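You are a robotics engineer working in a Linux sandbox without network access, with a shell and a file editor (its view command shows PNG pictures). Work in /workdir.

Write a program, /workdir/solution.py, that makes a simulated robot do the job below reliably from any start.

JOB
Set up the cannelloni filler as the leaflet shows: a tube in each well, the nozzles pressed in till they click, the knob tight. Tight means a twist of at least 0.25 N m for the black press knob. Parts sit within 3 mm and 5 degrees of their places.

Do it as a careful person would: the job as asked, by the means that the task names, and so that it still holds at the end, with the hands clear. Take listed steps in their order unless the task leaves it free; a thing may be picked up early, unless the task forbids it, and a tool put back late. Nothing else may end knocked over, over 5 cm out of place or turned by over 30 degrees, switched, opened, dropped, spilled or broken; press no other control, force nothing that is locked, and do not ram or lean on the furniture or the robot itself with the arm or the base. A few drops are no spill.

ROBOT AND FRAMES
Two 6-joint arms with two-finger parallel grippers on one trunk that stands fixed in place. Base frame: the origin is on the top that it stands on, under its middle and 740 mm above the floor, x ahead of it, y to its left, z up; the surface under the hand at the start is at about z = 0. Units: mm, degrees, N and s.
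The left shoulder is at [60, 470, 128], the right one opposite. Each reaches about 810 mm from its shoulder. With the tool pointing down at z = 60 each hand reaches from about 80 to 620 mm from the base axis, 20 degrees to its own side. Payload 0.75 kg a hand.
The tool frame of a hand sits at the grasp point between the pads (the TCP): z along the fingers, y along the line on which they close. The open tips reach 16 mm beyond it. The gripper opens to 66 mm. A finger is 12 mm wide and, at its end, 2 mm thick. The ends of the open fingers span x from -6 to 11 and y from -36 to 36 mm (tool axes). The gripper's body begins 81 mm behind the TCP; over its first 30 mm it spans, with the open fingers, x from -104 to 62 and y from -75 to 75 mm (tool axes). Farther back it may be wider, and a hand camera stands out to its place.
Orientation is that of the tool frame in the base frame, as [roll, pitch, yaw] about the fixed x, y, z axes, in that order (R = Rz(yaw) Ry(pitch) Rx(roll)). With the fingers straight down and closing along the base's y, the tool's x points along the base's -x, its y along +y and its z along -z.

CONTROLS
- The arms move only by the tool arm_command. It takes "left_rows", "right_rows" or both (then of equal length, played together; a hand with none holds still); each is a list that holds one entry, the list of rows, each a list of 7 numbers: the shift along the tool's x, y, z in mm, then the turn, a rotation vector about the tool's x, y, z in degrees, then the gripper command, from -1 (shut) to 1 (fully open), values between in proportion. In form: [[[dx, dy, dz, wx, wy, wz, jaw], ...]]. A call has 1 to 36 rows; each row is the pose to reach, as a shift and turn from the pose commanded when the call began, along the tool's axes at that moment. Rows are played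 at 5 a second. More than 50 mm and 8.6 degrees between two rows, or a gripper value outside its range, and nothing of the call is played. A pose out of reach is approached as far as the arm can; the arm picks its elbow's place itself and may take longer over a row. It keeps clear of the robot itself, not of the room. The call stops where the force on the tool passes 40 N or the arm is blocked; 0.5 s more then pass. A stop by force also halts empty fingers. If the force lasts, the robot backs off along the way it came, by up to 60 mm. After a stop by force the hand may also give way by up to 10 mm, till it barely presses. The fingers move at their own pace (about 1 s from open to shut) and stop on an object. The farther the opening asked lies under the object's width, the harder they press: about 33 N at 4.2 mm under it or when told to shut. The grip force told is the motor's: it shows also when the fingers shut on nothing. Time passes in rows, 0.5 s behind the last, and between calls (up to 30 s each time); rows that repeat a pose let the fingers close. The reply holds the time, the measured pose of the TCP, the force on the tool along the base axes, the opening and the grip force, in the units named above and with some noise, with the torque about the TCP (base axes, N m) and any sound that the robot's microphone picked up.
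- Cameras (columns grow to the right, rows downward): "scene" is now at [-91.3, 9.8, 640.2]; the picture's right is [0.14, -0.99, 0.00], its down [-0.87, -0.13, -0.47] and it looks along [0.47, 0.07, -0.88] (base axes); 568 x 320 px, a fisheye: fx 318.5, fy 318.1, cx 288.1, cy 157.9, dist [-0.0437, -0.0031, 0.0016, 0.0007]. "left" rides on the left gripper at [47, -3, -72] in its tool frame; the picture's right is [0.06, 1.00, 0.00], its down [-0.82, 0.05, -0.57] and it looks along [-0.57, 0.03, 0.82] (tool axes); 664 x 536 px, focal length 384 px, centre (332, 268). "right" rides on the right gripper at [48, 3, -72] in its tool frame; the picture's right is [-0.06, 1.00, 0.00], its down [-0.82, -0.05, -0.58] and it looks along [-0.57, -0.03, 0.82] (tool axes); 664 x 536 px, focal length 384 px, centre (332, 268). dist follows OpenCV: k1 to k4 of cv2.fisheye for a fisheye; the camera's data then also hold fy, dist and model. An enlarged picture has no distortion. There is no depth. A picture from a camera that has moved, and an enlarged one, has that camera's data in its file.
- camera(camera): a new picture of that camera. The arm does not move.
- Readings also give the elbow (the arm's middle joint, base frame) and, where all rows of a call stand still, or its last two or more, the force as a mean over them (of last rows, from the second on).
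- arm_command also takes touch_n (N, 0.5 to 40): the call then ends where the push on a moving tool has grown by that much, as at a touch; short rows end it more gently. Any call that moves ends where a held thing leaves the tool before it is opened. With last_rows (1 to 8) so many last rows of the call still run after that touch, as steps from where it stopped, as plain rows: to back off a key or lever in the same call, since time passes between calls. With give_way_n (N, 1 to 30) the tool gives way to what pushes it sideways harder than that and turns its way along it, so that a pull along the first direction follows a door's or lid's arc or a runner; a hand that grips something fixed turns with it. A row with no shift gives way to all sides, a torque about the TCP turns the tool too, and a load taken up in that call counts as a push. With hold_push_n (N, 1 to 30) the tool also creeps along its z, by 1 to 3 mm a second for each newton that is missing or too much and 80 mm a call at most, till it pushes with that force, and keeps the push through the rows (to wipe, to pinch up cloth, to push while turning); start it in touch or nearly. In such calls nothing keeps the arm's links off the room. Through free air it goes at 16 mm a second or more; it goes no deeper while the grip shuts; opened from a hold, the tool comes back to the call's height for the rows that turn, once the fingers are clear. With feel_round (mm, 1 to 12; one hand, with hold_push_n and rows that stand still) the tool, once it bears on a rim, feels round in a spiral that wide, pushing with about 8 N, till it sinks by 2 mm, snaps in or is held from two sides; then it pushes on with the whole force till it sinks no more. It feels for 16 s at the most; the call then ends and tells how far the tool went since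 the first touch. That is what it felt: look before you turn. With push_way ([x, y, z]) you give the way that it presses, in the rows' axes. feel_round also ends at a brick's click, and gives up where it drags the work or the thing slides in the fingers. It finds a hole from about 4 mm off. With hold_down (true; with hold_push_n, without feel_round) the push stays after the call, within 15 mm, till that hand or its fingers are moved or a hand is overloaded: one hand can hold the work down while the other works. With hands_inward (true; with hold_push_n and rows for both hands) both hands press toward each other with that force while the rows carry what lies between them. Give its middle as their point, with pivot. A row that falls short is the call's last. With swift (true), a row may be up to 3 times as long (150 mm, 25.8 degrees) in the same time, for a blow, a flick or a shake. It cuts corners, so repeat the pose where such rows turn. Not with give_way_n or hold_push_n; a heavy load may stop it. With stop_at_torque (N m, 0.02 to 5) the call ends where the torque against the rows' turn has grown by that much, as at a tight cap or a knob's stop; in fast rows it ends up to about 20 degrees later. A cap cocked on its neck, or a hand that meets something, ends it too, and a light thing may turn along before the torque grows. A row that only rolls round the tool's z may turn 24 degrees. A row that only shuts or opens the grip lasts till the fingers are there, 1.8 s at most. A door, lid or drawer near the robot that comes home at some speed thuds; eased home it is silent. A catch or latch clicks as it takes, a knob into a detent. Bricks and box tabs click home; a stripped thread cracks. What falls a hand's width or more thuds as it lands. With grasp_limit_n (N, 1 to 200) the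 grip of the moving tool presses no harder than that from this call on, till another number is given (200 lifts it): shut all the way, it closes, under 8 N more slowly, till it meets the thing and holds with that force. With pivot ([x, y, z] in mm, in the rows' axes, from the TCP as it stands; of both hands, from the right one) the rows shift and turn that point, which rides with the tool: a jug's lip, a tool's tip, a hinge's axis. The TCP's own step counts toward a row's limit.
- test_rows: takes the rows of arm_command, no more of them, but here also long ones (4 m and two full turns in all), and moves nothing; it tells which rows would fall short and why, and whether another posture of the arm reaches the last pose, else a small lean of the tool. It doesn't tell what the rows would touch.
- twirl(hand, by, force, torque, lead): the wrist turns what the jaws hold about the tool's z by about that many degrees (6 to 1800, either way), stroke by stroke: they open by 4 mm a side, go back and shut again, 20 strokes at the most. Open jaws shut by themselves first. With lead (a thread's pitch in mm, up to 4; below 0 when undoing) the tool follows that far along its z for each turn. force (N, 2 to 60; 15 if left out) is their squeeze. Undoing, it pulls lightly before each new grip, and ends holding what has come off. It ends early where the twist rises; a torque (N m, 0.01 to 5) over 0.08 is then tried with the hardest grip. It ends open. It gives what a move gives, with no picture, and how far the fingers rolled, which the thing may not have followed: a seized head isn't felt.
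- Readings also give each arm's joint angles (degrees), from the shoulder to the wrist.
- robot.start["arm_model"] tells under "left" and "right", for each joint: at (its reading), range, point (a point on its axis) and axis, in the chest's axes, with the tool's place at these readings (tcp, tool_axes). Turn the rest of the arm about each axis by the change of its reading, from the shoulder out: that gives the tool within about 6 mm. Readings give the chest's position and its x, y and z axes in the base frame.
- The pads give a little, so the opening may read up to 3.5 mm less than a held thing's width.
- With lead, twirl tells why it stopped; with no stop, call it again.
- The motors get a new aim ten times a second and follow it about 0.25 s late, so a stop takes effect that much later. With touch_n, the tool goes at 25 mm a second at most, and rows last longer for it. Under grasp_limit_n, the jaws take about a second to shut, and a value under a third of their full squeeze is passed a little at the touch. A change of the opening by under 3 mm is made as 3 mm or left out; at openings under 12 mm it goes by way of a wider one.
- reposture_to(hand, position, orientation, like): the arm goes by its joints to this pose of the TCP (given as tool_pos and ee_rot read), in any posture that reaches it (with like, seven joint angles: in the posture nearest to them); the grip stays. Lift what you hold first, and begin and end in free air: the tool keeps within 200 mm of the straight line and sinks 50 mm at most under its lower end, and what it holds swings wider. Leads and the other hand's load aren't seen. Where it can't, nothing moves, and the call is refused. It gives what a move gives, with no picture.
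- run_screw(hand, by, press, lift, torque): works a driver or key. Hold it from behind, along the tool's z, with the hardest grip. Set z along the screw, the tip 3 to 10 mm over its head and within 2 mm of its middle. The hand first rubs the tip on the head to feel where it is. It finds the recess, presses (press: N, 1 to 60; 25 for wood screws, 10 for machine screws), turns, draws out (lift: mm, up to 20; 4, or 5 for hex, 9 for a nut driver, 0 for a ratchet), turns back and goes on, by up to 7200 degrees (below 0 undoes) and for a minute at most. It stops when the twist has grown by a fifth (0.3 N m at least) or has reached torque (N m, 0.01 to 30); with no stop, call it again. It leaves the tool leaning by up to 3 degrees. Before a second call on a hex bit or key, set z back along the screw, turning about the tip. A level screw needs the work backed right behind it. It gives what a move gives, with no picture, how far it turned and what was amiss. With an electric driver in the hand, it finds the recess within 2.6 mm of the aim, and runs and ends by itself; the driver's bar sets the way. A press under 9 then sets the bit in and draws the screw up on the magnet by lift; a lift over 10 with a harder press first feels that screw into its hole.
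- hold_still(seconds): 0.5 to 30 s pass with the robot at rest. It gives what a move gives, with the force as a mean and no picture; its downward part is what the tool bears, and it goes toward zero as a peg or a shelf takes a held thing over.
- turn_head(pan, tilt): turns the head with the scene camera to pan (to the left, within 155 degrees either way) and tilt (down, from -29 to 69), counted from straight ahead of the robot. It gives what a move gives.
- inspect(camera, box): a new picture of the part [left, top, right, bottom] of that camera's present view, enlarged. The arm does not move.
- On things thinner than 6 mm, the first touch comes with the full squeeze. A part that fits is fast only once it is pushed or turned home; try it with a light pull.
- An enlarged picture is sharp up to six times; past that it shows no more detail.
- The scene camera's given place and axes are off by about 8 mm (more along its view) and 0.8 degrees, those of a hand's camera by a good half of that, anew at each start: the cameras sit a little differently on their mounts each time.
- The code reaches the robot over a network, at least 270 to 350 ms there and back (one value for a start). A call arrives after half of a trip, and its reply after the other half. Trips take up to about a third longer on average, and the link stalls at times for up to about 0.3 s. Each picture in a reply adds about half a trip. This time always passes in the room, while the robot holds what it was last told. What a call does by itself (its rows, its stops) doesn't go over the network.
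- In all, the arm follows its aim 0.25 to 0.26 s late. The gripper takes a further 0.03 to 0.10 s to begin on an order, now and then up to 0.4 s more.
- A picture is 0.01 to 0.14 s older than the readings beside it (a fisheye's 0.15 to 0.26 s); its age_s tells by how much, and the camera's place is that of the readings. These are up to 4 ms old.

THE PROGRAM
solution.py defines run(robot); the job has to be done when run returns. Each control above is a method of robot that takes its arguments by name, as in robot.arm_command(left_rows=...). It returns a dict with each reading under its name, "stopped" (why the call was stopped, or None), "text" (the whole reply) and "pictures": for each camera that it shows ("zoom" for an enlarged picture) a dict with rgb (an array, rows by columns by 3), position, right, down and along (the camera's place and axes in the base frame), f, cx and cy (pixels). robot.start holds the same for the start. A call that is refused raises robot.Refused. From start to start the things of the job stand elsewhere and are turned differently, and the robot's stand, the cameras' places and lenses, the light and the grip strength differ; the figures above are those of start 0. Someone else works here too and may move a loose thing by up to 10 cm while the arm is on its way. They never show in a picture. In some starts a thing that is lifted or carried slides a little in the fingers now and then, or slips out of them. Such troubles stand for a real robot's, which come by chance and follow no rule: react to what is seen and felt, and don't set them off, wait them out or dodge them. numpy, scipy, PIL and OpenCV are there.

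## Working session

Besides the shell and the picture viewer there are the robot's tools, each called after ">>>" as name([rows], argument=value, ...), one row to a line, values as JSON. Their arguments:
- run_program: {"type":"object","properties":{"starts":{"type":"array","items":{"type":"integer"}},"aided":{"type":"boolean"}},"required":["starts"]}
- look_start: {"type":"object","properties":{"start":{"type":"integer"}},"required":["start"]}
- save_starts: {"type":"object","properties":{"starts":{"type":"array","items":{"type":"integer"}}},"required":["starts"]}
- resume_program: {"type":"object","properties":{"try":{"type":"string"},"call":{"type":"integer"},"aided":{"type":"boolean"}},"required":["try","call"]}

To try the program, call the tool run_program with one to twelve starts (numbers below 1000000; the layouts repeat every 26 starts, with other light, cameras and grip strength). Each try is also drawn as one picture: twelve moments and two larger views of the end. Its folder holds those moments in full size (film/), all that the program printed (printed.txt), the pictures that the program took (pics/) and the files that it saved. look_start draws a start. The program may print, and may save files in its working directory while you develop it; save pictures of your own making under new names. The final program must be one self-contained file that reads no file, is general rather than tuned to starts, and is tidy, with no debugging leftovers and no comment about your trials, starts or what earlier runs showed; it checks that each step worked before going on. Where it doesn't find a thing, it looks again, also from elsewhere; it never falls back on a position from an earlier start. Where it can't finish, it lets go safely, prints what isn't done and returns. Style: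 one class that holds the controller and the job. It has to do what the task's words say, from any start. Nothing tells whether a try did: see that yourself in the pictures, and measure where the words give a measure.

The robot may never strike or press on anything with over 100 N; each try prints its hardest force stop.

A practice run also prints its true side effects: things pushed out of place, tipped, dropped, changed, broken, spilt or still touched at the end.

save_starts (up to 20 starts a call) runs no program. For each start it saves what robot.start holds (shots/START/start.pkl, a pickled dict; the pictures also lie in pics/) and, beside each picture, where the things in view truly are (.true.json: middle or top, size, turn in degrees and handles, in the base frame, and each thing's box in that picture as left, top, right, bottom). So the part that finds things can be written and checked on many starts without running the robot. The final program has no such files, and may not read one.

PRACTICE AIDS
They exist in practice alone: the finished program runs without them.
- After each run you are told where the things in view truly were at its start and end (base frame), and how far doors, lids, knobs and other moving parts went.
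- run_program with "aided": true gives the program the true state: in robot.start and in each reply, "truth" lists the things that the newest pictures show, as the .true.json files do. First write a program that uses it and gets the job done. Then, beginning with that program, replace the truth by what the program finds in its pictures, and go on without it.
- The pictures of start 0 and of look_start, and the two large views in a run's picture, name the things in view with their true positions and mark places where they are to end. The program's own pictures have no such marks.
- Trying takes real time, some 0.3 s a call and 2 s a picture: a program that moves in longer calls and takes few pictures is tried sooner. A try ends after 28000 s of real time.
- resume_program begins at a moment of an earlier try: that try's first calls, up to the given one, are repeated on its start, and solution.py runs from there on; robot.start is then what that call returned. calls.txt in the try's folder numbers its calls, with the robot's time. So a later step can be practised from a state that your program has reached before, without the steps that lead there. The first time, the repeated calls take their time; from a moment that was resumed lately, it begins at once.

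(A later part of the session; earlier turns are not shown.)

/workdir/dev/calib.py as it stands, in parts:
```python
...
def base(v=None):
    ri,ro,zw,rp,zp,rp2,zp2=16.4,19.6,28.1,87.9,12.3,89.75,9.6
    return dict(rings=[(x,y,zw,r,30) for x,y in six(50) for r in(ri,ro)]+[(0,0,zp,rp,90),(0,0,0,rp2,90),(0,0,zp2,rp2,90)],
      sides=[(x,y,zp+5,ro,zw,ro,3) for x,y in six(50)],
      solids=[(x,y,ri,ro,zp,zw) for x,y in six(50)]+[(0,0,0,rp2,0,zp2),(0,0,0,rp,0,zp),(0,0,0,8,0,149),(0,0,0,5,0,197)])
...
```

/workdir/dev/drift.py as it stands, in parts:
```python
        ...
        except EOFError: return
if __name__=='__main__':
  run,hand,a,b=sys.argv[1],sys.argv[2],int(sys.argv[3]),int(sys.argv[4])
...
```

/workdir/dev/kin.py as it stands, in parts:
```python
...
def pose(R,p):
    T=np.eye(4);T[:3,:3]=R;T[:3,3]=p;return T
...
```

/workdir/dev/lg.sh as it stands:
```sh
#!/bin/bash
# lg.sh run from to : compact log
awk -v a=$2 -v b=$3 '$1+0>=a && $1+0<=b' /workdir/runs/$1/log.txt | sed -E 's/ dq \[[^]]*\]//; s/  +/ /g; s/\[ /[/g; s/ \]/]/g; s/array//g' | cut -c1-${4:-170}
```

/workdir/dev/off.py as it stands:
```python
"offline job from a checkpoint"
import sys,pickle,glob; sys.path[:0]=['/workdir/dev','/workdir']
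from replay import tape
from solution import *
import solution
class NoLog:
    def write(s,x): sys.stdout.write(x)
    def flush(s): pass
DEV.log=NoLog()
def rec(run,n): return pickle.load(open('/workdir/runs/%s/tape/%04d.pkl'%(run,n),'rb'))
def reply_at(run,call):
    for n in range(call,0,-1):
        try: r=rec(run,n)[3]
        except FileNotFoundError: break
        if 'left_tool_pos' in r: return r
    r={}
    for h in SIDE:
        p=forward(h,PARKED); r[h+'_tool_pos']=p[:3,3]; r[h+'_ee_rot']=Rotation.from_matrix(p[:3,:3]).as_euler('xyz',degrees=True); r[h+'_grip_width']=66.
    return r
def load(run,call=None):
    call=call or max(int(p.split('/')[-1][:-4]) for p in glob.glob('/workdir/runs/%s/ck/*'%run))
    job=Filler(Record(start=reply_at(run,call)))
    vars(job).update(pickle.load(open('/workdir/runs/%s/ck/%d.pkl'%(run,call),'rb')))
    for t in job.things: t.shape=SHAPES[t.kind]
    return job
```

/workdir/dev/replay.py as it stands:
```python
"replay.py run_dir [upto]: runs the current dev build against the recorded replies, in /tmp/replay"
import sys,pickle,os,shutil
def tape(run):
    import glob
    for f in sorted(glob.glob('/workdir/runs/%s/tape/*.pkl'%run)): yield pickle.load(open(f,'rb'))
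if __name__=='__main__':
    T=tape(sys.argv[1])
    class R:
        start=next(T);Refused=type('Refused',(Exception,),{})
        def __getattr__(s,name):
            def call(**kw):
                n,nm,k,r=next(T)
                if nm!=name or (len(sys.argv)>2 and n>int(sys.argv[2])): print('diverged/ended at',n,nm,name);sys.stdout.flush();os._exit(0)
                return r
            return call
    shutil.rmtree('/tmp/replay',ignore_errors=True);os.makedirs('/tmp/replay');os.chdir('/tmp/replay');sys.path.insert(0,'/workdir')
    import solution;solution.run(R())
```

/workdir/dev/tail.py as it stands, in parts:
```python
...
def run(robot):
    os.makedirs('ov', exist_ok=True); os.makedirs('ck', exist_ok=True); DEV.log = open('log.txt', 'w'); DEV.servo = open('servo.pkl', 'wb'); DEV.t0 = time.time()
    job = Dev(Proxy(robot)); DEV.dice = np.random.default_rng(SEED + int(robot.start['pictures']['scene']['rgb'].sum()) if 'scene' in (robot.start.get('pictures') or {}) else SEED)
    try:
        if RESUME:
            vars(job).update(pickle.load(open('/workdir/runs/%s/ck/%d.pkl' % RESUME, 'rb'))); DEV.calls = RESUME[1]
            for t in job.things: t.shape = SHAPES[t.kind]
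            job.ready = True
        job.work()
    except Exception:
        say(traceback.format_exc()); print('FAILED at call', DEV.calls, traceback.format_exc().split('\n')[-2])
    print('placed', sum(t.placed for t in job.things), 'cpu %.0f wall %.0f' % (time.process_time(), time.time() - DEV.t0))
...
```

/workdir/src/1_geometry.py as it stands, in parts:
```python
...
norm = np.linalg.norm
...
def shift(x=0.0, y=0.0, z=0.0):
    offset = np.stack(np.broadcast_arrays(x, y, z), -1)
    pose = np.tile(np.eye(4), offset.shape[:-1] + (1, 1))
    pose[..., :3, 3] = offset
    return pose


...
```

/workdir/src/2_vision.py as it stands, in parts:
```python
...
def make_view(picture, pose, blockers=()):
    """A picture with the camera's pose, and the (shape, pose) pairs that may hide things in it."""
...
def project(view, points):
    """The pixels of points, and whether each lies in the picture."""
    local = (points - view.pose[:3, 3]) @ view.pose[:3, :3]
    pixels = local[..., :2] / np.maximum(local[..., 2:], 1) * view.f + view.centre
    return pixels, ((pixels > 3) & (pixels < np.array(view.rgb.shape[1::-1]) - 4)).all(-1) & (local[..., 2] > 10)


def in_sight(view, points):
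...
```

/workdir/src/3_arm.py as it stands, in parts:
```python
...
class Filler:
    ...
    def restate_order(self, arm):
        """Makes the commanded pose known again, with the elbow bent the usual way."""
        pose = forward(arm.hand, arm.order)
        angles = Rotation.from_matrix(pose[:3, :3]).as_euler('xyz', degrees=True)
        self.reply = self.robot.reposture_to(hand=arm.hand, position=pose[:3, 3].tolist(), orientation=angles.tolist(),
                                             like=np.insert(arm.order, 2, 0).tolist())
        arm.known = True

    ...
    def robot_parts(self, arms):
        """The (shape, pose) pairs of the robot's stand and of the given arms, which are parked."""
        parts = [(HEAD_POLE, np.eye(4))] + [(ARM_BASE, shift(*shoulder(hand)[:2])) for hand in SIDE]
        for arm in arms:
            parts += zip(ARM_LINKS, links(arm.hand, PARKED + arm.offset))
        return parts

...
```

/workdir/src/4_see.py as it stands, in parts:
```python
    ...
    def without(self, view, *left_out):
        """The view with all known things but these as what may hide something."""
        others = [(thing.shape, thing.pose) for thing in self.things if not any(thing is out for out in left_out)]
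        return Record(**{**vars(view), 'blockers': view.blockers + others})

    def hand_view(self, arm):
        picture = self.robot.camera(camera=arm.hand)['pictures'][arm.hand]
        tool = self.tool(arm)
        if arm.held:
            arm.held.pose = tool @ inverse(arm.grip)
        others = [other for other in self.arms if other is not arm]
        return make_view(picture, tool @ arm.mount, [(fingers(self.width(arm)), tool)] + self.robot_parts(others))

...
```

>>> run_program(starts=[16,23,24,25,39,41,43,45,46,48,50,51], aided=true)

```text
start 16: the program ran to its end; ended at 1289 s after 554 calls; force stops 0; side effects: none; picture: runs/038_start16/film.png
truly, at the start (base frame, mm): cannelloni tube middle [147.0, 336.0, 45.0], turned -78.0 degrees; cannelloni tube middle [240.0, 145.0, 45.0], turned -54.0 degrees; cannelloni tube middle [488.0, -24.0, 45.0], turned 40.0 degrees; cannelloni tube middle [301.0, 154.0, 45.0], turned -20.0 degrees; cannelloni tube middle [290.0, 215.0, 45.0], turned 176.0 degrees; cannelloni tube middle [337.0, 460.0, 45.0], turned 174.0 degrees; black spacer sleeve middle [369.0, 161.0, 48.0], turned 125.0 degrees; white nozzle disc middle [524.0, 387.0, 15.0], turned 72.0 degrees; clear barrel middle [246.0, -433.0, 28.0], turned 84.0 degrees; blue piston middle [481.0, -374.0, 20.0], turned -177.0 degrees; red nozzle middle [345.0, -191.0, 10.0], turned 174.0 degrees; red nozzle middle [340.0, -123.0, 10.0], turned 57.0 degrees; red nozzle middle [357.0, -313.0, 10.0], turned 4.0 degrees; red nozzle middle [279.0, -300.0, 10.0], turned 11.0 degrees; red nozzle middle [226.0, -286.0, 10.0], turned 108.0 degrees; red nozzle middle [447.0, -197.0, 10.0], turned 178.0 degrees
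truly, at the end (base frame, mm): cannelloni tube middle [281.0, 36.0, 59.0], turned 85.0 degrees; cannelloni tube middle [369.0, -15.0, 59.0], turned 121.0 degrees; cannelloni tube middle [281.0, -14.0, 59.0], turned 40.0 degrees; white nozzle disc middle [325.0, 11.0, 125.0], turned -91.0 degrees; clear barrel middle [325.0, 11.0, 145.0], turned -27.0 degrees; blue piston middle [325.0, 10.0, 160.0], turned -83.0 degrees; red nozzle middle [324.0, -39.0, 111.0], turned -89.0 degrees; red nozzle middle [368.0, 35.0, 111.0], turned 120.0 degrees; red nozzle middle [368.0, -15.0, 111.0], turned -57.0 degrees; red nozzle middle [326.0, 61.0, 111.0], turned 70.0 degrees; red nozzle middle [282.0, 37.0, 111.0], turned -77.0 degrees; red nozzle middle [281.0, -13.0, 111.0], turned -161.0 degrees; black press knob middle [325.0, 10.0, 189.0], turned -105.0 degrees; nozzle block middle [265.0, -190.0, 17.0], turned -90.0 degrees
[554] The filler is set up.
[554] placed 17 cpu 79 wall 1734

start 23: the program ran to its end; ended at 1231 s after 522 calls; force stops 0; side effects: none; picture: runs/038_start23/film.png
truly, at the start (base frame, mm): cannelloni tube middle [406.0, 356.0, 45.0], turned -18.0 degrees; cannelloni tube middle [296.0, 405.0, 45.0], turned 123.0 degrees; cannelloni tube middle [155.0, 282.0, 45.0], turned 115.0 degrees; cannelloni tube middle [321.0, 323.0, 45.0], turned 109.0 degrees; cannelloni tube middle [221.0, 355.0, 45.0], turned -58.0 degrees; cannelloni tube middle [76.0, 239.0, 45.0], turned -152.0 degrees; black spacer sleeve middle [236.0, 262.0, 48.0], turned -87.0 degrees; white nozzle disc middle [445.0, 245.0, 15.0], turned -90.0 degrees; clear barrel middle [283.0, -459.0, 28.0], turned 165.0 degrees; blue piston middle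 [401.0, -187.0, 20.0], turned -83.0 degrees; red nozzle middle [199.0, 151.0, 10.0], turned 177.0 degrees; red nozzle middle [508.0, -357.0, 10.0], turned 84.0 degrees; red nozzle middle [316.0, -314.0, 10.0], turned -124.0 degrees; red nozzle middle [184.0, 1.0, 10.0], turned -37.0 degrees; red nozzle middle [453.0, -12.0, 10.0], turned -151.0 degrees; red nozzle middle [213.0, -310.0, 10.0], turned 12.0 degrees
truly, at the end (base frame, mm): cannelloni tube middle [282.0, 35.0, 59.0], turned -30.0 degrees; cannelloni tube middle [282.0, -15.0, 59.0], turned 175.0 degrees; white nozzle disc middle [325.0, 10.0, 125.0], turned -90.0 degrees; clear barrel middle [326.0, 10.0, 145.0], turned 51.0 degrees; blue piston middle [325.0, 10.0, 160.0], turned -98.0 degrees; red nozzle middle [325.0, -40.0, 111.0], turned -83.0 degrees; red nozzle middle [368.0, -15.0, 111.0], turned -54.0 degrees; red nozzle middle [368.0, 35.0, 111.0], turned 45.0 degrees; red nozzle middle [325.0, 60.0, 111.0], turned 88.0 degrees; red nozzle middle [282.0, -14.0, 111.0], turned -133.0 degrees; black press knob middle [325.0, 10.0, 189.0], turned -179.0 degrees; nozzle block middle [265.0, -190.0, 17.0], turned -90.0 degrees
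[522] The filler is set up.
[522] placed 17 cpu 82 wall 1660

start 24: the program ran to its end; ended at 1185 s after 516 calls; force stops 0; side effects: none; picture: runs/038_start24/film.png
truly, at the start (base frame, mm): cannelloni tube middle [143.0, 198.0, 45.0], turned -72.0 degrees; cannelloni tube middle [247.0, 330.0, 45.0], turned -15.0 degrees; cannelloni tube middle [248.0, 226.0, 45.0], turned -95.0 degrees; cannelloni tube middle [418.0, 179.0, 45.0], turned -152.0 degrees; cannelloni tube middle [267.0, 498.0, 45.0], turned 42.0 degrees; cannelloni tube middle [92.0, 119.0, 45.0], turned 74.0 degrees; black spacer sleeve middle [408.0, 41.0, 48.0], turned -62.0 degrees; white nozzle disc middle [368.0, 305.0, 15.0], turned -84.0 degrees; clear barrel middle [255.0, -325.0, 28.0], turned -90.0 degrees; blue piston middle [374.0, -162.0, 20.0], turned -94.0 degrees; red nozzle middle [100.0, -150.0, 10.0], turned -117.0 degrees; red nozzle middle [13.0, -267.0, 10.0], turned 78.0 degrees; red nozzle middle [28.0, -156.0, 10.0], turned 40.0 degrees; red nozzle middle [65.0, -247.0, 10.0], turned -156.0 degrees; red nozzle middle [369.0, -349.0, 10.0], turned -86.0 degrees; red nozzle middle [120.0, -60.0, 10.0], turned -53.0 degrees
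truly, at the end (base frame, mm): cannelloni tube middle [231.0, 35.0, 59.0], turned 60.0 degrees; cannelloni tube middle [230.0, 85.0, 59.0], turned -112.0 degrees; black spacer sleeve middle [275.0, 59.0, 62.0], turned -82.0 degrees; white nozzle disc middle [275.0, 60.0, 125.0], turned 90.0 degrees; clear barrel middle [274.0, 59.0, 145.0], turned 109.0 degrees; blue piston middle [274.0, 60.0, 160.0], turned -172.0 degrees; red nozzle middle [318.0, 85.0, 111.0], turned 25.0 degrees; red nozzle middle [232.0, 35.0, 111.0], turned -144.0 degrees; red nozzle middle [232.0, 85.0, 111.0], turned 152.0 degrees; red nozzle middle [275.0, 110.0, 111.0], turned 49.0 degrees; red nozzle middle [275.0, 10.0, 111.0], turned -73.0 degrees; red nozzle middle [318.0, 35.0, 111.0], turned -47.0 degrees; black press knob middle [275.0, 60.0, 189.0], turned -82.0 degrees; nozzle block middle [215.0, -140.0, 17.0], turned -90.0 degrees
[516] The filler is set up.
[516] placed 17 cpu 78 wall 1573

start 25: the program ran to its end; ended at 1249 s after 542 calls; force stops 0; side effects: none; picture: runs/038_start25/film.png
truly, at the start (base frame, mm): cannelloni tube middle [504.0, 399.0, 45.0], turned -22.0 degrees; cannelloni tube middle [397.0, 445.0, 45.0], turned 10.0 degrees; cannelloni tube middle [417.0, 515.0, 45.0], turned -55.0 degrees; cannelloni tube middle [233.0, 286.0, 45.0], turned 29.0 degrees; cannelloni tube middle [156.0, 93.0, 45.0], turned -171.0 degrees; cannelloni tube middle [291.0, 267.0, 45.0], turned 36.0 degrees; black spacer sleeve middle [168.0, 340.0, 48.0], turned -96.0 degrees; white nozzle disc middle [440.0, 264.0, 15.0], turned -94.0 degrees; clear barrel middle [267.0, -462.0, 28.0], turned -75.0 degrees; blue piston middle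 [409.0, -251.0, 20.0], turned -82.0 degrees; red nozzle middle [172.0, -5.0, 10.0], turned -163.0 degrees; red nozzle middle [153.0, -66.0, 10.0], turned 154.0 degrees; red nozzle middle [445.0, -449.0, 10.0], turned 41.0 degrees; red nozzle middle [213.0, 208.0, 10.0], turned -94.0 degrees; red nozzle middle [455.0, -124.0, 10.0], turned 17.0 degrees; red nozzle middle [85.0, -299.0, 10.0], turned -50.0 degrees
truly, at the end (base frame, mm): cannelloni tube middle [281.0, 34.0, 59.0], turned 150.0 degrees; cannelloni tube middle [282.0, -14.0, 59.0], turned 127.0 degrees; white nozzle disc middle [325.0, 10.0, 125.0], turned -90.0 degrees; clear barrel middle [325.0, 11.0, 145.0], turned 159.0 degrees; blue piston middle [325.0, 10.0, 160.0], turned -103.0 degrees; red nozzle middle [369.0, 35.0, 111.0], turned 57.0 degrees; red nozzle middle [282.0, -14.0, 111.0], turned -157.0 degrees; red nozzle middle [325.0, -40.0, 111.0], turned -66.0 degrees; red nozzle middle [368.0, -15.0, 111.0], turned -83.0 degrees; red nozzle middle [282.0, 36.0, 111.0], turned 156.0 degrees; black press knob middle [325.0, 10.0, 189.0], turned -138.0 degrees; nozzle block middle [265.0, -190.0, 17.0], turned -90.0 degrees
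[542] The filler is set up.
[542] placed 17 cpu 74 wall 1613

start 39: the program ran to its end; ended at 1194 s after 521 calls; force stops 0; side effects: none; picture: runs/038_start39/film.png
truly, at the start (base frame, mm): cannelloni tube middle [314.0, 340.0, 45.0], turned -168.0 degrees; cannelloni tube middle [144.0, 81.0, 45.0], turned -29.0 degrees; cannelloni tube middle [116.0, 273.0, 45.0], turned 80.0 degrees; cannelloni tube middle [109.0, 17.0, 45.0], turned -93.0 degrees; cannelloni tube middle [437.0, 387.0, 45.0], turned -78.0 degrees; cannelloni tube middle [74.0, 322.0, 45.0], turned -88.0 degrees; black spacer sleeve middle [335.0, 209.0, 48.0], turned -102.0 degrees; white nozzle disc middle [445.0, 245.0, 15.0], turned -90.0 degrees; clear barrel middle [302.0, -385.0, 28.0], turned -90.0 degrees; blue piston middle [435.0, -215.0, 20.0], turned -88.0 degrees; red nozzle middle [252.0, 137.0, 10.0], turned 12.0 degrees; red nozzle middle [120.0, -165.0, 10.0], turned -158.0 degrees; red nozzle middle [175.0, -85.0, 10.0], turned -21.0 degrees; red nozzle middle [466.0, -64.0, 10.0], turned -146.0 degrees; red nozzle middle [425.0, -332.0, 10.0], turned 45.0 degrees; red nozzle middle [115.0, -286.0, 10.0], turned -99.0 degrees
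truly, at the end (base frame, mm): cannelloni tube middle [281.0, -15.0, 59.0], turned -118.0 degrees; cannelloni tube middle [324.0, -38.0, 59.0], turned 128.0 degrees; cannelloni tube middle [281.0, 36.0, 59.0], turned 112.0 degrees; white nozzle disc middle [325.0, 10.0, 125.0], turned -91.0 degrees; clear barrel middle [324.0, 9.0, 145.0], turned 127.0 degrees; blue piston middle [325.0, 11.0, 160.0], turned -108.0 degrees; red nozzle middle [368.0, -15.0, 111.0], turned -42.0 degrees; red nozzle middle [326.0, 60.0, 111.0], turned 79.0 degrees; red nozzle middle [282.0, 36.0, 111.0], turned 156.0 degrees; red nozzle middle [369.0, 35.0, 111.0], turned 58.0 degrees; red nozzle middle [282.0, -14.0, 111.0], turned -151.0 degrees; black press knob middle [325.0, 11.0, 189.0], turned -68.0 degrees; nozzle block middle [265.0, -190.0, 17.0], turned -90.0 degrees
[521] The filler is set up.
[521] placed 17 cpu 80 wall 1680

start 41: the program ran to its end; ended at 1199 s after 513 calls; force stops 0; side effects: none; picture: runs/038_start41/film.png
truly, at the start (base frame, mm): cannelloni tube middle [289.0, 311.0, 45.0], turned -30.0 degrees; cannelloni tube middle [162.0, 207.0, 45.0], turned -174.0 degrees; cannelloni tube middle [171.0, 279.0, 45.0], turned -161.0 degrees; cannelloni tube middle [227.0, 231.0, 45.0], turned -113.0 degrees; cannelloni tube middle [239.0, 440.0, 45.0], turned 12.0 degrees; cannelloni tube middle [294.0, 185.0, 45.0], turned 23.0 degrees; black spacer sleeve middle [346.0, 421.0, 48.0], turned -89.0 degrees; white nozzle disc middle [445.0, 295.0, 15.0], turned -90.0 degrees; clear barrel middle [381.0, -361.0, 28.0], turned 95.0 degrees; blue piston middle [429.0, -152.0, 20.0], turned -9.0 degrees; red nozzle middle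 [272.0, -264.0, 10.0], turned -71.0 degrees; red nozzle middle [151.0, 46.0, 10.0], turned 161.0 degrees; red nozzle middle [90.0, -105.0, 10.0], turned 52.0 degrees; red nozzle middle [97.0, -208.0, 10.0], turned 31.0 degrees; red nozzle middle [476.0, 50.0, 10.0], turned -133.0 degrees; red nozzle middle [162.0, -46.0, 10.0], turned -60.0 degrees
truly, at the end (base frame, mm): cannelloni tube middle [282.0, 86.0, 59.0], turned -115.0 degrees; cannelloni tube middle [282.0, 36.0, 59.0], turned -78.0 degrees; white nozzle disc middle [325.0, 60.0, 125.0], turned -90.0 degrees; clear barrel middle [324.0, 59.0, 145.0], turned 61.0 degrees; blue piston middle [324.0, 61.0, 160.0], turned 56.0 degrees; red nozzle middle [325.0, 10.0, 111.0], turned -74.0 degrees; red nozzle middle [368.0, 35.0, 111.0], turned -42.0 degrees; red nozzle middle [281.0, 85.0, 111.0], turned 160.0 degrees; red nozzle middle [368.0, 85.0, 111.0], turned 47.0 degrees; red nozzle middle [325.0, 110.0, 111.0], turned 76.0 degrees; black press knob middle [325.0, 60.0, 189.0], turned -3.0 degrees; nozzle block middle [265.0, -140.0, 17.0], turned -90.0 degrees
[513] The filler is set up.
[513] placed 17 cpu 81 wall 1589

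start 43: the program ran to its end; ended at 1258 s after 557 calls; force stops 0; side effects: none; picture: runs/038_start43/film.png
truly, at the start (base frame, mm): cannelloni tube middle [184.0, -17.0, 45.0], turned 165.0 degrees; cannelloni tube middle [87.0, 327.0, 45.0], turned -115.0 degrees; cannelloni tube middle [453.0, 28.0, 45.0], turned -92.0 degrees; cannelloni tube middle [232.0, 371.0, 45.0], turned 175.0 degrees; cannelloni tube middle [262.0, 99.0, 45.0], turned 96.0 degrees; cannelloni tube middle [307.0, 351.0, 45.0], turned 73.0 degrees; black spacer sleeve middle [312.0, 204.0, 48.0], turned 149.0 degrees; white nozzle disc middle [433.0, 192.0, 15.0], turned -93.0 degrees; clear barrel middle [319.0, -448.0, 28.0], turned -90.0 degrees; blue piston middle [395.0, -245.0, 20.0], turned -87.0 degrees; red nozzle middle [426.0, -412.0, 10.0], turned 91.0 degrees; red nozzle middle [59.0, -259.0, 10.0], turned -130.0 degrees; red nozzle middle [475.0, -31.0, 10.0], turned -117.0 degrees; red nozzle middle [142.0, -185.0, 10.0], turned 107.0 degrees; red nozzle middle [531.0, -285.0, 10.0], turned 36.0 degrees; red nozzle middle [139.0, -267.0, 10.0], turned 24.0 degrees
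truly, at the end (base frame, mm): cannelloni tube middle [326.0, -90.0, 59.0], turned 139.0 degrees; cannelloni tube middle [281.0, -67.0, 59.0], turned 118.0 degrees; cannelloni tube middle [368.0, -64.0, 59.0], turned -30.0 degrees; cannelloni tube middle [325.0, 9.0, 59.0], turned -39.0 degrees; cannelloni tube middle [368.0, -16.0, 59.0], turned 137.0 degrees; cannelloni tube middle [282.0, -16.0, 59.0], turned 103.0 degrees; black spacer sleeve middle [325.0, -41.0, 62.0], turned 150.0 degrees; white nozzle disc middle [325.0, -40.0, 125.0], turned -90.0 degrees; clear barrel middle [325.0, -40.0, 145.0], turned 150.0 degrees; blue piston middle [324.0, -40.0, 160.0], turned -109.0 degrees; red nozzle middle [281.0, -16.0, 111.0], turned 173.0 degrees; red nozzle middle [282.0, -66.0, 111.0], turned 174.0 degrees; red nozzle middle [324.0, 10.0, 111.0], turned 156.0 degrees; red nozzle middle [325.0, -90.0, 111.0], turned -89.0 degrees; red nozzle middle [368.0, -65.0, 111.0], turned -38.0 degrees; red nozzle middle [368.0, -15.0, 111.0], turned 34.0 degrees
[557] The filler is set up.
[557] placed 17 cpu 80 wall 1622

start 45: the program ran to its end; ended at 1182 s after 523 calls; force stops 0; side effects: none; picture: runs/038_start45/film.png
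truly, at the start (base frame, mm): cannelloni tube middle [188.0, 163.0, 45.0], turned -85.0 degrees; cannelloni tube middle [244.0, 428.0, 45.0], turned -85.0 degrees; cannelloni tube middle [181.0, -71.0, 45.0], turned -119.0 degrees; cannelloni tube middle [108.0, 290.0, 45.0], turned 138.0 degrees; cannelloni tube middle [359.0, 157.0, 45.0], turned 179.0 degrees; cannelloni tube middle [313.0, 264.0, 45.0], turned -137.0 degrees; black spacer sleeve middle [263.0, 169.0, 48.0], turned -138.0 degrees; white nozzle disc middle [435.0, 401.0, 15.0], turned -20.0 degrees; clear barrel middle [327.0, -449.0, 28.0], turned 178.0 degrees; blue piston middle [427.0, -223.0, 20.0], turned 168.0 degrees; red nozzle middle [98.0, -285.0, 10.0], turned -168.0 degrees; red nozzle middle [81.0, -118.0, 10.0], turned 10.0 degrees; red nozzle middle [528.0, -370.0, 10.0], turned -25.0 degrees; red nozzle middle [475.0, -35.0, 10.0], turned 154.0 degrees; red nozzle middle [160.0, -206.0, 10.0], turned 117.0 degrees; red nozzle middle [447.0, -373.0, 10.0], turned 162.0 degrees
truly, at the end (base frame, mm): cannelloni tube middle [282.0, -15.0, 59.0], turned -179.0 degrees; cannelloni tube middle [367.0, -14.0, 59.0], turned -173.0 degrees; cannelloni tube middle [282.0, 35.0, 59.0], turned -36.0 degrees; white nozzle disc middle [325.0, 10.0, 125.0], turned 150.0 degrees; clear barrel middle [325.0, 11.0, 145.0], turned 64.0 degrees; blue piston middle [325.0, 11.0, 160.0], turned 153.0 degrees; red nozzle middle [368.0, 36.0, 111.0], turned 78.0 degrees; red nozzle middle [325.0, 60.0, 111.0], turned 70.0 degrees; red nozzle middle [325.0, -40.0, 111.0], turned -71.0 degrees; red nozzle middle [282.0, 35.0, 111.0], turned 143.0 degrees; red nozzle middle [282.0, -15.0, 111.0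], turned -140.0 degrees; red nozzle middle [369.0, -14.0, 111.0], turned -44.0 degrees; black press knob middle [325.0, 10.0, 189.0], turned -133.0 degrees; nozzle block middle [265.0, -190.0, 17.0], turned -90.0 degrees
[523] The filler is set up.
[523] placed 17 cpu 82 wall 1579

start 46: the program ran to its end; ended at 1254 s after 544 calls; force stops 0; side effects: none; picture: runs/038_start46/film.png
truly, at the start (base frame, mm): cannelloni tube middle [251.0, 250.0, 45.0], turned 14.0 degrees; cannelloni tube middle [73.0, 307.0, 45.0], turned 75.0 degrees; cannelloni tube middle [145.0, 341.0, 45.0], turned -24.0 degrees; cannelloni tube middle [423.0, 88.0, 45.0], turned 28.0 degrees; cannelloni tube middle [322.0, 522.0, 45.0], turned 81.0 degrees; cannelloni tube middle [95.0, 223.0, 45.0], turned 148.0 degrees; black spacer sleeve middle [81.0, -31.0, 48.0], turned -123.0 degrees; white nozzle disc middle [395.0, 295.0, 15.0], turned -90.0 degrees; clear barrel middle [245.0, -369.0, 28.0], turned 62.0 degrees; blue piston middle [392.0, -152.0, 20.0], turned -87.0 degrees; red nozzle middle [421.0, 28.0, 10.0], turned 37.0 degrees; red nozzle middle [73.0, -149.0, 10.0], turned -76.0 degrees; red nozzle middle [289.0, -212.0, 10.0], turned 86.0 degrees; red nozzle middle [58.0, -228.0, 10.0], turned 97.0 degrees; red nozzle middle [78.0, 93.0, 10.0], turned -84.0 degrees; red nozzle middle [148.0, -163.0, 10.0], turned 77.0 degrees
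truly, at the end (base frame, mm): cannelloni tube middle [317.0, 35.0, 59.0], turned 27.0 degrees; cannelloni tube middle [231.0, 85.0, 59.0], turned 142.0 degrees; cannelloni tube middle [232.0, 35.0, 59.0], turned -63.0 degrees; black spacer sleeve middle [274.0, 61.0, 62.0], turned 95.0 degrees; white nozzle disc middle [275.0, 60.0, 125.0], turned -89.0 degrees; clear barrel middle [275.0, 62.0, 145.0], turned -61.0 degrees; blue piston middle [275.0, 61.0, 160.0], turned -103.0 degrees; red nozzle middle [275.0, 10.0, 111.0], turned -55.0 degrees; red nozzle middle [318.0, 86.0, 111.0], turned -11.0 degrees; red nozzle middle [318.0, 36.0, 111.0], turned -37.0 degrees; red nozzle middle [231.0, 85.0, 111.0], turned 126.0 degrees; red nozzle middle [232.0, 35.0, 111.0], turned -122.0 degrees; black press knob middle [275.0, 60.0, 189.0], turned -66.0 degrees; nozzle block middle [215.0, -140.0, 17.0], turned -90.0 degrees
[146] Setback: the tube is not in its place.
[544] The filler is set up.
[544] placed 17 cpu 86 wall 1634

start 48: the program ran to its end; ended at 1259 s after 548 calls; force stops 0; side effects: none; picture: runs/038_start48/film.png
truly, at the start (base frame, mm): cannelloni tube middle [374.0, 138.0, 45.0], turned -104.0 degrees; cannelloni tube middle [201.0, 160.0, 45.0], turned -102.0 degrees; cannelloni tube middle [110.0, 60.0, 45.0], turned -97.0 degrees; cannelloni tube middle [326.0, 376.0, 45.0], turned 6.0 degrees; cannelloni tube middle [53.0, 200.0, 45.0], turned 155.0 degrees; cannelloni tube middle [143.0, 315.0, 45.0], turned -57.0 degrees; black spacer sleeve middle [195.0, -72.0, 48.0], turned -133.0 degrees; white nozzle disc middle [501.0, 363.0, 15.0], turned -87.0 degrees; clear barrel middle [305.0, -375.0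, 28.0], turned -90.0 degrees; blue piston middle [435.0, -196.0, 20.0], turned -92.0 degrees; red nozzle middle [573.0, -263.0, 10.0], turned 144.0 degrees; red nozzle middle [472.0, 8.0, 10.0], turned -179.0 degrees; red nozzle middle [86.0, -293.0, 10.0], turned 112.0 degrees; red nozzle middle [139.0, -41.0, 10.0], turned -102.0 degrees; red nozzle middle [143.0, -293.0, 10.0], turned 98.0 degrees; red nozzle middle [497.0, -77.0, 10.0], turned 19.0 degrees
truly, at the end (base frame, mm): cannelloni tube middle [280.0, -14.0, 59.0], turned 86.0 degrees; cannelloni tube middle [283.0, 36.0, 59.0], turned 109.0 degrees; black spacer sleeve middle [326.0, 10.0, 62.0], turned -172.0 degrees; white nozzle disc middle [325.0, 10.0, 125.0], turned -90.0 degrees; clear barrel middle [326.0, 11.0, 145.0], turned 157.0 degrees; blue piston middle [325.0, 11.0, 160.0], turned 36.0 degrees; red nozzle middle [282.0, 35.0, 111.0], turned 130.0 degrees; red nozzle middle [282.0, -15.0, 111.0], turned -141.0 degrees; red nozzle middle [369.0, -14.0, 111.0], turned -56.0 degrees; red nozzle middle [325.0, 60.0, 111.0], turned 78.0 degrees; red nozzle middle [368.0, 36.0, 111.0], turned 78.0 degrees; red nozzle middle [326.0, -40.0, 111.0], turned -64.0 degrees; black press knob middle [325.0, 10.0, 189.0], turned 167.0 degrees; nozzle block middle [265.0, -190.0, 17.0], turned -90.0 degrees
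[548] The filler is set up.
[548] placed 17 cpu 85 wall 1642

start 50: the program ran to its end; ended at 2280 s after 770 calls; force stops 0; side effects: none; picture: runs/038_start50/film.png
truly, at the start (base frame, mm): cannelloni tube middle [144.0, 198.0, 45.0], turned -72.0 degrees; cannelloni tube middle [247.0, 330.0, 45.0], turned -15.0 degrees; cannelloni tube middle [248.0, 225.0, 45.0], turned -95.0 degrees; cannelloni tube middle [418.0, 178.0, 45.0], turned -152.0 degrees; cannelloni tube middle [268.0, 498.0, 45.0], turned 42.0 degrees; cannelloni tube middle [92.0, 119.0, 45.0], turned 74.0 degrees; black spacer sleeve middle [408.0, 40.0, 48.0], turned -62.0 degrees; white nozzle disc middle [368.0, 304.0, 15.0], turned -84.0 degrees; clear barrel middle [255.0, -325.0, 28.0], turned -90.0 degrees; blue piston middle [374.0, -162.0, 20.0], turned -94.0 degrees; red nozzle middle [100.0, -150.0, 10.0], turned -117.0 degrees; red nozzle middle [13.0, -267.0, 10.0], turned 78.0 degrees; red nozzle middle [28.0, -156.0, 10.0], turned 40.0 degrees; red nozzle middle [65.0, -247.0, 10.0], turned -156.0 degrees; red nozzle middle [369.0, -349.0, 10.0], turned -86.0 degrees; red nozzle middle [120.0, -60.0, 10.0], turned -53.0 degrees
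truly, at the end (base frame, mm): cannelloni tube middle [232.0, 36.0, 59.0], turned 64.0 degrees; cannelloni tube middle [231.0, 84.0, 59.0], turned -103.0 degrees; cannelloni tube middle [275.0, 10.0, 59.0], turned 60.0 degrees; white nozzle disc middle [275.0, 60.0, 125.0], turned 90.0 degrees; clear barrel middle [275.0, 60.0, 145.0], turned 107.0 degrees; blue piston middle [275.0, 60.0, 160.0], turned -175.0 degrees; red nozzle middle [232.0, 35.0, 111.0], turned -132.0 degrees; black press knob middle [376.0, -93.0, 19.0], turned -180.0 degrees; nozzle block middle [215.0, -140.0, 17.0], turned -90.0 degrees
[411] Setback: the right arm was stopped: stopped in row 8 (right hand): the held thing left the tool; the commanded pose is now the measured one.
[529] Setback: no knob is to be found.
[609] Setback: no knob is to be found.
[689] Setback: no knob is to be found.
[769] Setback: no knob is to be found.
[770] Not done: 1 knob, tightening.
[770] placed 16 cpu 340 wall 2068

start 51: the program ran to its end; ended at 1319 s after 550 calls; force stops 0; side effects: none; picture: runs/038_start51/film.png
truly, at the start (base frame, mm): cannelloni tube middle [504.0, 400.0, 45.0], turned -22.0 degrees; cannelloni tube middle [397.0, 445.0, 45.0], turned 10.0 degrees; cannelloni tube middle [417.0, 515.0, 45.0], turned -55.0 degrees; cannelloni tube middle [233.0, 287.0, 45.0], turned 29.0 degrees; cannelloni tube middle [156.0, 93.0, 45.0], turned -171.0 degrees; cannelloni tube middle [291.0, 267.0, 45.0], turned 36.0 degrees; black spacer sleeve middle [168.0, 340.0, 48.0], turned -96.0 degrees; white nozzle disc middle [439.0, 264.0, 15.0], turned -94.0 degrees; clear barrel middle [267.0, -461.0, 28.0], turned -75.0 degrees; blue piston middle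 [409.0, -251.0, 20.0], turned -82.0 degrees; red nozzle middle [172.0, -4.0, 10.0], turned -163.0 degrees; red nozzle middle [153.0, -65.0, 10.0], turned 154.0 degrees; red nozzle middle [445.0, -449.0, 10.0], turned 41.0 degrees; red nozzle middle [213.0, 208.0, 10.0], turned -94.0 degrees; red nozzle middle [455.0, -124.0, 10.0], turned 17.0 degrees; red nozzle middle [85.0, -299.0, 10.0], turned -50.0 degrees
truly, at the end (base frame, mm): cannelloni tube middle [280.0, -15.0, 59.0], turned 48.0 degrees; cannelloni tube middle [281.0, 35.0, 59.0], turned 150.0 degrees; white nozzle disc middle [325.0, 11.0, 125.0], turned -90.0 degrees; clear barrel middle [325.0, 11.0, 145.0], turned 177.0 degrees; blue piston middle [325.0, 10.0, 160.0], turned -103.0 degrees; red nozzle middle [368.0, 36.0, 111.0], turned 35.0 degrees; red nozzle middle [281.0, -14.0, 111.0], turned -153.0 degrees; red nozzle middle [325.0, -39.0, 111.0], turned -66.0 degrees; red nozzle middle [368.0, -14.0, 111.0], turned -65.0 degrees; red nozzle middle [281.0, 36.0, 111.0], turned 156.0 degrees; black press knob middle [325.0, 11.0, 189.0], turned -62.0 degrees; nozzle block middle [265.0, -190.0, 17.0], turned -90.0 degrees
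[550] The filler is set up.
[550] placed 17 cpu 76 wall 1755
```

```bash
cd /workdir; sed -n 175,279p src/2_vision.py; grep -E "CAND|TRUTH|FOUND|SURVEY" runs/038_start50/log.txt | awk '$1>405 && $1<530' | cut -c1-220 | head -30
```

```text
def relief(things, area):
    """A function that tells how high the (shape, pose) pairs rise at points of the area: -inf where there is none."""
    cells = grid(area, 2.0)
    heights = np.full(len(cells), -np.inf, np.float32)
    for shape, pose in things:
        skin = apply(pose, shape.skin)
        near = np.flatnonzero(((cells > skin.min(0)) & (cells < skin.max(0)))[:, :2].all(1))
        for z in np.arange(1, skin[:, Z].max(), 2) if len(near) else ():
            inside = near[distance(shape, apply(inverse(pose), cells[near] + [0, 0, z])) < 0.5]
            heights[inside] = heights[inside].clip(z + 1)
    heights = heights.reshape(-1, len(np.arange(*area[:2], 2.0)))
    return lambda x, y: heights[((y - area[2] + 1) / 2).astype(int).clip(0, heights.shape[0] - 1),
                                ((x - area[0] + 1) / 2).astype(int).clip(0, heights.shape[1] - 1)]


def table_poses(view, shape, rests, area, yaws=None):
    """The ways that the shape may lie on the table: each a pose over the origin, and its likely shifts."""
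    spacing = spacing_for(shape)
    spots = grid(area, spacing)
    for rest in rests:
        period = shape.spin if rest[0] in (0, 180) else 180 if shape.reversible else 360
        hub = apply(resting(shape, rest), shape.marks[0]) if rest[0] in (0, 180) else np.array([0, 0, rest[1]])
        spread = 2 * int(view.f * (spacing + shape.spin / 8) / norm(view.pose[:3, 3])) + 3
        likely = spots[has_colour(view, shape.colour, spots + hub, spread)] if shape.radius < 60 else spots[project(view, spots)[1]]
        for yaw in np.arange(0, max(period, 1), 120 * spacing / shape.radius) if yaws is None else yaws:
            yield resting(shape, rest, yaw), likely


def perched_poses(view, shape, things, area):
    """As table_poses, for the ways that it may lie on the other things or lean on them."""
    spacing, small = spacing_for(shape), shape.radius < 60
    ground = relief(things, area + shape.radius * np.array([-1, 1, -1, 1]))
    spots = grid(area, spacing)
    columns = spots[:, None] + np.arange(10, 200, 6)[:, None] * [0, 0, 1]
    spots = spots[(has_colour(view, shape.colour, columns) if small else project(view, columns)[1]).any(1)].astype(np.float32)
    step = 140 * spacing / shape.radius
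    for tilt in np.arange(0, shape.lean + step / 2, step) if len(spots) else ():
        for yaw in np.linspace(0, 360, 1 + int(360 * abs(np.sin(np.radians(tilt))) / step), endpoint=False):
            pose = resting(shape, (tilt, 0), yaw)
            x, y, z = apply(pose, shape.skin).astype(np.float32).T
            under = z < np.percentile(z, 60)
            heights = (ground(spots[:, :1] + x[under], spots[:, 1:2] + y[under]) - z[under]).max(1)
            yield pose, np.c_[spots[:, :2], heights.clip(-z.min())][heights > -z.min() - 3]


def sightings(view, shape, candidates):
    """The few of the candidate poses that the picture bears out best."""
    scored = []
    for pose, likely in candidates:
        marks, rays = apply(pose, shape.marks), likely + pose[:3, 3] - view.pose[:3, 3]
        if shape.clear:  # seen edge-on, its rims would match any straight line
            likely = likely[abs(rays @ pose[:3, Z]) > 0.3 * norm(rays, axis=1)]
        near = likely[has_colour(view, shape.colour, likely[:, None] + marks[::len(marks) // 2], 5).any(1)]
        share = has_colour(view, shape.colour, near[:, None] + marks, 5).mean(1)
        keep = share > max(0.45, 0.7 * share.max(initial=0) if shape.count == 1 else 0)
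        near, share = near[keep], share[keep]
        cells = (near[:, :2] // 90) @ [1, 1000]
        for cell in np.unique(cells):
            order = np.flatnonzero(cells == cell)
            order = order[np.argsort(-share[order], kind='stable')][:300]
            poses = shift(*near[order].T) @ pose
            scores = rate(view, shape, poses, 0.7 * spacing_for(shape)) * share[order]
            scored += [(scores[i], poses[i]) for i in np.argsort(-scores)[:10] if scores[i] > 0.15]
    best = []
    for _, pose in sorted(scored, key=lambda pair: -pair[0]):
        if len(best) < shape.count + 3 and all(norm(apply(pose - other, shape.middle)) > 14 for other in best):
            best.append(pose)
    return best


def quality(view, shape, fit):
    """From 0 to 1: how well the picture's edges and colours bear a fit out."""
    marks = apply(fit.pose, shape.marks)
    marks = marks[in_sight(view, marks)]
    colour = has_colour(view, shape.colour, marks, 3).mean() if len(marks) else 0.5
    return fit.share * colour * rate(view, shape, fit.pose[None], 0.3)[0].clip(0) ** 0.5 * min(1, fit.count / 25)


def stands_free(view, shape, pose):
    """Whether the picture shows the table all round a shape's outline, and not inside it."""
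    inside = np.zeros(view.rgb.shape[:2], np.uint8)
    cv2.fillConvexPoly(inside, silhouette(view, shape, pose), 1)
    ring = abs(cv2.distanceTransform(1 - inside, cv2.DIST_L2, 3) - 4) < 2
    green = view.colours['green']
    return inside.any() and ring.any() and green[ring].mean() > 0.85 and green[inside > 0].mean() < 0.3


def silhouette(view, shape, pose):
    return cv2.convexHull(project(view, apply(pose, shape.skin))[0].clip(-3000, 3000).astype(np.int32))


def convincing(shape):
    """The quality that a fit needs; nothing else on the table is red."""
    return 0.33 if shape.colour == 'red' else 0.45


def unexplained(view, shape, twins=False):
    """The pixels of the shape's colour, less those of large known things that could be mistaken for it, or also of its twins."""
    mask = view.colours[shape.colour].astype(np.uint8)
    for other, pose in view.blockers:
        large = min(shape.radius, other.radius) > 60 and not other.clear
        if large and other.colour == shape.colour or twins and other is shape:
            cv2.fillConvexPoly(mask, silhouette(view, other, pose), 0)
    return mask > 0
418   CAND on_table knob [ 476 -372    9] t180 sh0.96 n134 q0.98; [ 468 -366   19] t90 sh0.77 n89 q0.49;
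418 FOUND knob [ 476.  -371.9    9.4] tilt 180 survey 3s
418 SURVEY bas[276  60  20] lea[495  64   1] blo[ 214 -140   18] kno[ 476 -372    9]
418 TRUTH
453   CAND on_table knob [376 -89  19] t90 sh0.67 n91 q0.32;
453 SURVEY bas[276  60  20] lea[495  64   1] blo[ 214 -140   18]
489 TRUTH
493   CAND on_table knob [376 -88  19] t90 sh0.79 n106 q0.43;
493 SURVEY bas[276  60  20] lea[495  64   1] blo[ 214 -140   18]
529 TRUTH
```

```bash
cd /workdir && cat > dev/t50.py <<'E'
import sys,os,json; sys.path.insert(0,'/workdir/dev')
from off import *
import builtins; P=builtins.print
run='038_start50'; job=load(run,529); K=np.array([376,-93,19.])+np.r_[job.base.pose[:2,3]-[275,60],0]
views=[]
for n in range(412,529):
    _,name,kw,r=rec(run,n)
    if name=='inspect':
        picture=r['pictures']['zoom']; pose=shift(*picture['position']); pose[:3,:3]=np.c_[picture['right'],picture['down'],picture['along']]
        views.append((n,make_view(picture,job.head_error@pose,job.robot_parts(job.arms))))
    if name=='camera':
        job.reply=reply_at(run,n); job.robot.camera=lambda camera:r; views.append((n,job.hand_view(next(a for a in job.arms if a.hand==kw['camera']))))
if __name__=='__main__':
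    ims=[]
    for n,v in views:
        u,ok=project(v,K[None]); 
        if ok[0] and in_sight(job.without(v),K[None])[0]:
            s=norm(K-v.pose[:3,3])/v.f; h=int(60/s); im=cv2.getRectSubPix(v.rgb,(2*h,2*h),tuple(map(float,u[0]))); im=cv2.resize((255*(im/255.)**.75).astype(np.uint8),(260,260),interpolation=cv2.INTER_CUBIC); cv2.putText(im,str(n),(8,25),0,.8,(255,255,0),2); ims.append(im)
    P(len(views),len(ims)); ims=ims[:15]
    while len(ims)%5: ims.append(0*ims[0])
    cv2.imwrite('/workdir/v/k50.png',np.vstack([np.hstack(ims[i:i+5]) for i in range(0,len(ims),5)])[...,::-1])
E
python dev/t50.py
```

```text
Traceback (most recent call last):
  File "/workdir/dev/t50.py", line 4, in <module>
    run='038_start50'; job=load(run,529); K=np.array([376,-93,19.])+np.r_[job.base.pose[:2,3]-[275,60],0]
                           ~~~~^^^^^^^^^
  File "/workdir/dev/off.py", line 23, in load
    vars(job).update(pickle.load(open('/workdir/runs/%s/ck/%d.pkl'%(run,call),'rb')))
                                 ~~~~^^^^^^^^^^^^^^^^^^^^^^^^^^^^^^^^^^^^^^^^^^^^^^
FileNotFoundError: [Errno 2] No such file or directory: '/workdir/runs/038_start50/ck/529.pkl'
```

View /workdir/v/k50.png

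```text
The path /workdir/v/k50.png does not exist. Please provide a valid path.
```

```bash
cd /workdir && ls runs/038_start50/ck | sort -n | tail -7 | tr '\n' ' '; bash dev/lg.sh 038_start50 418 453 170 | grep -v "CAND\|SURVEY\|settle"; sed -i 's/job=load(run,529)/job=load(run)/; s/range(412,529)/range(440,529)/' dev/t50.py; python dev/t50.py
```

```text
420.pkl 433.pkl 435.pkl 489.pkl 569.pkl 649.pkl 729.pkl 418 FOUND knob [476. -371.9 9.4] tilt 180 survey 3s
418 TRUTH
418 ADVANCE knob cpu 78 wall 1041
418 PLAN knob 0.3s ('right', ([476. , -371.9, 18.9]), 'tilt 153', 'cost 4.0', 'RELAY', ([380. , -99.4, 22.4]))
419 travel/cross r 19 pad [469.1 -352.9 51.3] err [0.8 0. 0.3] F [-1.6 -0.9 1.] w 55.5 0.0
420 fit refit knob share 0.61 n 83 [0.2 2.2 1.1 0.5 0.5 0.]
420 fit refit knob share 0.71 n 79 [0.3 2.1 -4. -0.2 -0.2 0.]
420 ADVANCE knob cpu 79 wall 1047
420 PLAN knob 1.2s ('right', ([476.3, -369.7, -4.]), 'tilt 0', 'cost 12.5', 'RELAY', ([350., -150., 0.]))
421 travel/cross r 27 pad [476.7 -369.6 54.3] err [0.6 -0. 1.4] F [1.2 0.6 2.5] w 55.5 0.0
422 fit refit knob share 0.82 n 95 [1.1 -0. 0.7 -0.3 0. -0.1]
422 fit refit knob share 0.71 n 100 [1.3 -0.2 5.9 1.8 1.4 0.]
423 pick/glide r 4 pad [478.1 -369.9 34.4] err [0.8 -0.4 -0.3] F [1.4 -0.1 3.3] w 55.5 0.1
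424 pick/glide r 6 pad [477. -369.4 8.7] err [-0.4 0.4 0.] F [1.1 0.3 2.7] w 55.5 0.2
425 pick/set_jaws r 3 pad [477.1 -369.3 8.6] err [0.1 0.1 -0.1] F [1.4 0.2 4.1] w 38.1 29.6
426 lift/glide r 6 pad [475.4 -369.6 30.9] err [-1.5 -0.3 -2.9] F [0.5 -0.5 -5.4] w 38.1 30.1
427 fit measure_grip knob share 0.70 n 73 [-0. 0. 0.5 -0.8 0.4 1.8]
427 fit measure_grip knob share 0.71 n 74 [0. 0.1 0.4 -0.7 0.3 2.4]
427 fit measure_grip knob share 0.74 n 75 [-0. 0. 0.4 -1.4 0.6 2.4]
428 travel/cross r 13 pad [349.7 -149.4 38.6] err [0.2 0.8 1.2] F [0.4 0.8 2.5] w 38.1 29.3
429 fit measure_grip knob share 0.71 n 72 [-0. -0. -0.1 -0.1 0.8 0.]
429 fit measure_grip knob share 0.71 n 72 [0. 0. -0.2 0.1 1.3 0.1]
429 fit measure_grip knob share 0.71 n 72 [0. 0. -0.2 0. 1.2 0.1]
430 lay/glide r 5 pad [349.9 -151. 18.1] err [0.4 -0.8 -1.1] F [2.1 1.1 2.1] w 38.1 29.9
431 lay/nudge r 4 pad [348.8 -150.6 10.5] err [-0.7 -0.5 -0.7] F [-4.3 -5.8 1.1] w 37.8 29.3
432 let_go/set_jaws r 3 pad [349.1 -150.2 10.6] err [-0.4 -0.1 -0.6] F [-3.7 -4.7 1.2] w 49.0 0.1
433 let_go/glide r 7 pad [347.3 -149.9 54.8] err [-1. -1.1 -1.4] F [0.7 -0.3 -3.9] w 49.0 0.1
433 ADVANCE knob cpu 81 wall 1071
433 PLAN knob 0.1s ('right', ([349.3, -150.5, 0.]), 'tilt 18', 'cost 7.1', 'slot', ([0., 0., 47.]))
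434 travel/cross r 16 pad [359.2 -160.1 57.1] err [1. 1. 2.3] F [0.4 1. 2.7] w 55.8 0.1
435 fit refit knob share 0.79 n 88 [-0.6 -0.4 -4.7 -0.1 -0.1 -1.9]
435 fit refit knob share 0.67 n 91 [-0.8 -0.3 -0.2 0. -0.5 -1.8]
435 ADVANCE knob cpu 82 wall 1075
435 PLAN knob 0.3s ('right', ([348.4, -150.8, 18.8]), 'tilt 153', 'cost 4.1', 'RELAY', ([380. , -99.4, 22.4]))
436 travel/cross r 12 pad [369.5 -150.2 52.9] err [0.9 1.2 1.8] F [1.8 0.2 3.1] w 55.8 0.1
437 fit refit knob share 0.77 n 108 [-0.4 0.3 -0.3 0.1 -0.7 -0.2]
437 fit refit knob share 0.85 n 96 [-0.4 0.3 -5.2 -0.1 0. -0.2]
438 pick/glide r 4 pad [359.3 -152.5 31.6] err [0. -1.6 -2.3] F [9.6 7.2 -2.5] w 55.8 0.1
439 pick/glide r 5 pad [348.3 -148.8 12.5] err [0.2 1.7 1.9] F [0.2 1.1 1.7] w 55.8 0.0
441 pick/set_jaws r 3 pad [347.4 -150.4 9.7] err [-0.2 0.1 -0.3] F [-1.6 -1.4 2.9] w 40.9 29.9
442 lift/glide r 6 pad [346.1 -152.2 33.3] err [-1.5 -1.6 -1.6] F [-0.4 1. -4.8] w 40.9 29.9
443 fit measure_grip knob share 0.61 n 78 [-0.2 0.1 -0.9 -0.4 -0.4 -0.3]
443 fit measure_grip knob share 0.63 n 80 [-0.2 0.1 -1.1 -1.3 1.8 -0.7]
443 fit measure_grip knob share 0.64 n 81 [-0.2 0.2 -1.1 1. 2.6 0.5]
444 travel/cross r 25 pad [381.3 -88.9 45.5] err [1.2 1. 1.] F [1.4 -0.3 0.9] w 40.9 29.8
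445 fit measure_grip knob share 0.65 n 82 [-0.1 -0. 0.1 -0. 0.2 0.]
445 fit measure_grip knob share 0.66 n 82 [-0. -0.1 0.1 -1.7 -0.5 -0.8]
445 fit measure_grip knob share 0.65 n 82 [-0. -0.1 0.1 -1.8 -0.2 -0.8]
446 lay/glide r 5 pad [380.1 -90.4 26.4] err [0.1 -0.4 -0.1] F [0.7 0.6 1.6] w 40.9 30.0
447 lay/nudge r 4 pad [381.3 -89.5 22.2] err [1.2 0.5 3.6] F [-5.4 -4. 5.2] w 40.9 29.7
448 let_go/set_jaws r 3 pad [381.1 -89.7 21.9] err [1. 0.3 3.3] F [-0.7 -0.3 -0.9] w 48.7 0.2
449 let_go/glide r 7 pad [379.2 -126.5 43.7] err [-0.7 0.1 -1.1] F [5.4 2.9 -4.4] w 48.7 0.0
450 park/cross r 20 pad [374.8 -417.7 288.7] err [0.4 0.2 -1.1] F [0.4 0.5 -3.4] w 48.7 0.1
35 10
```

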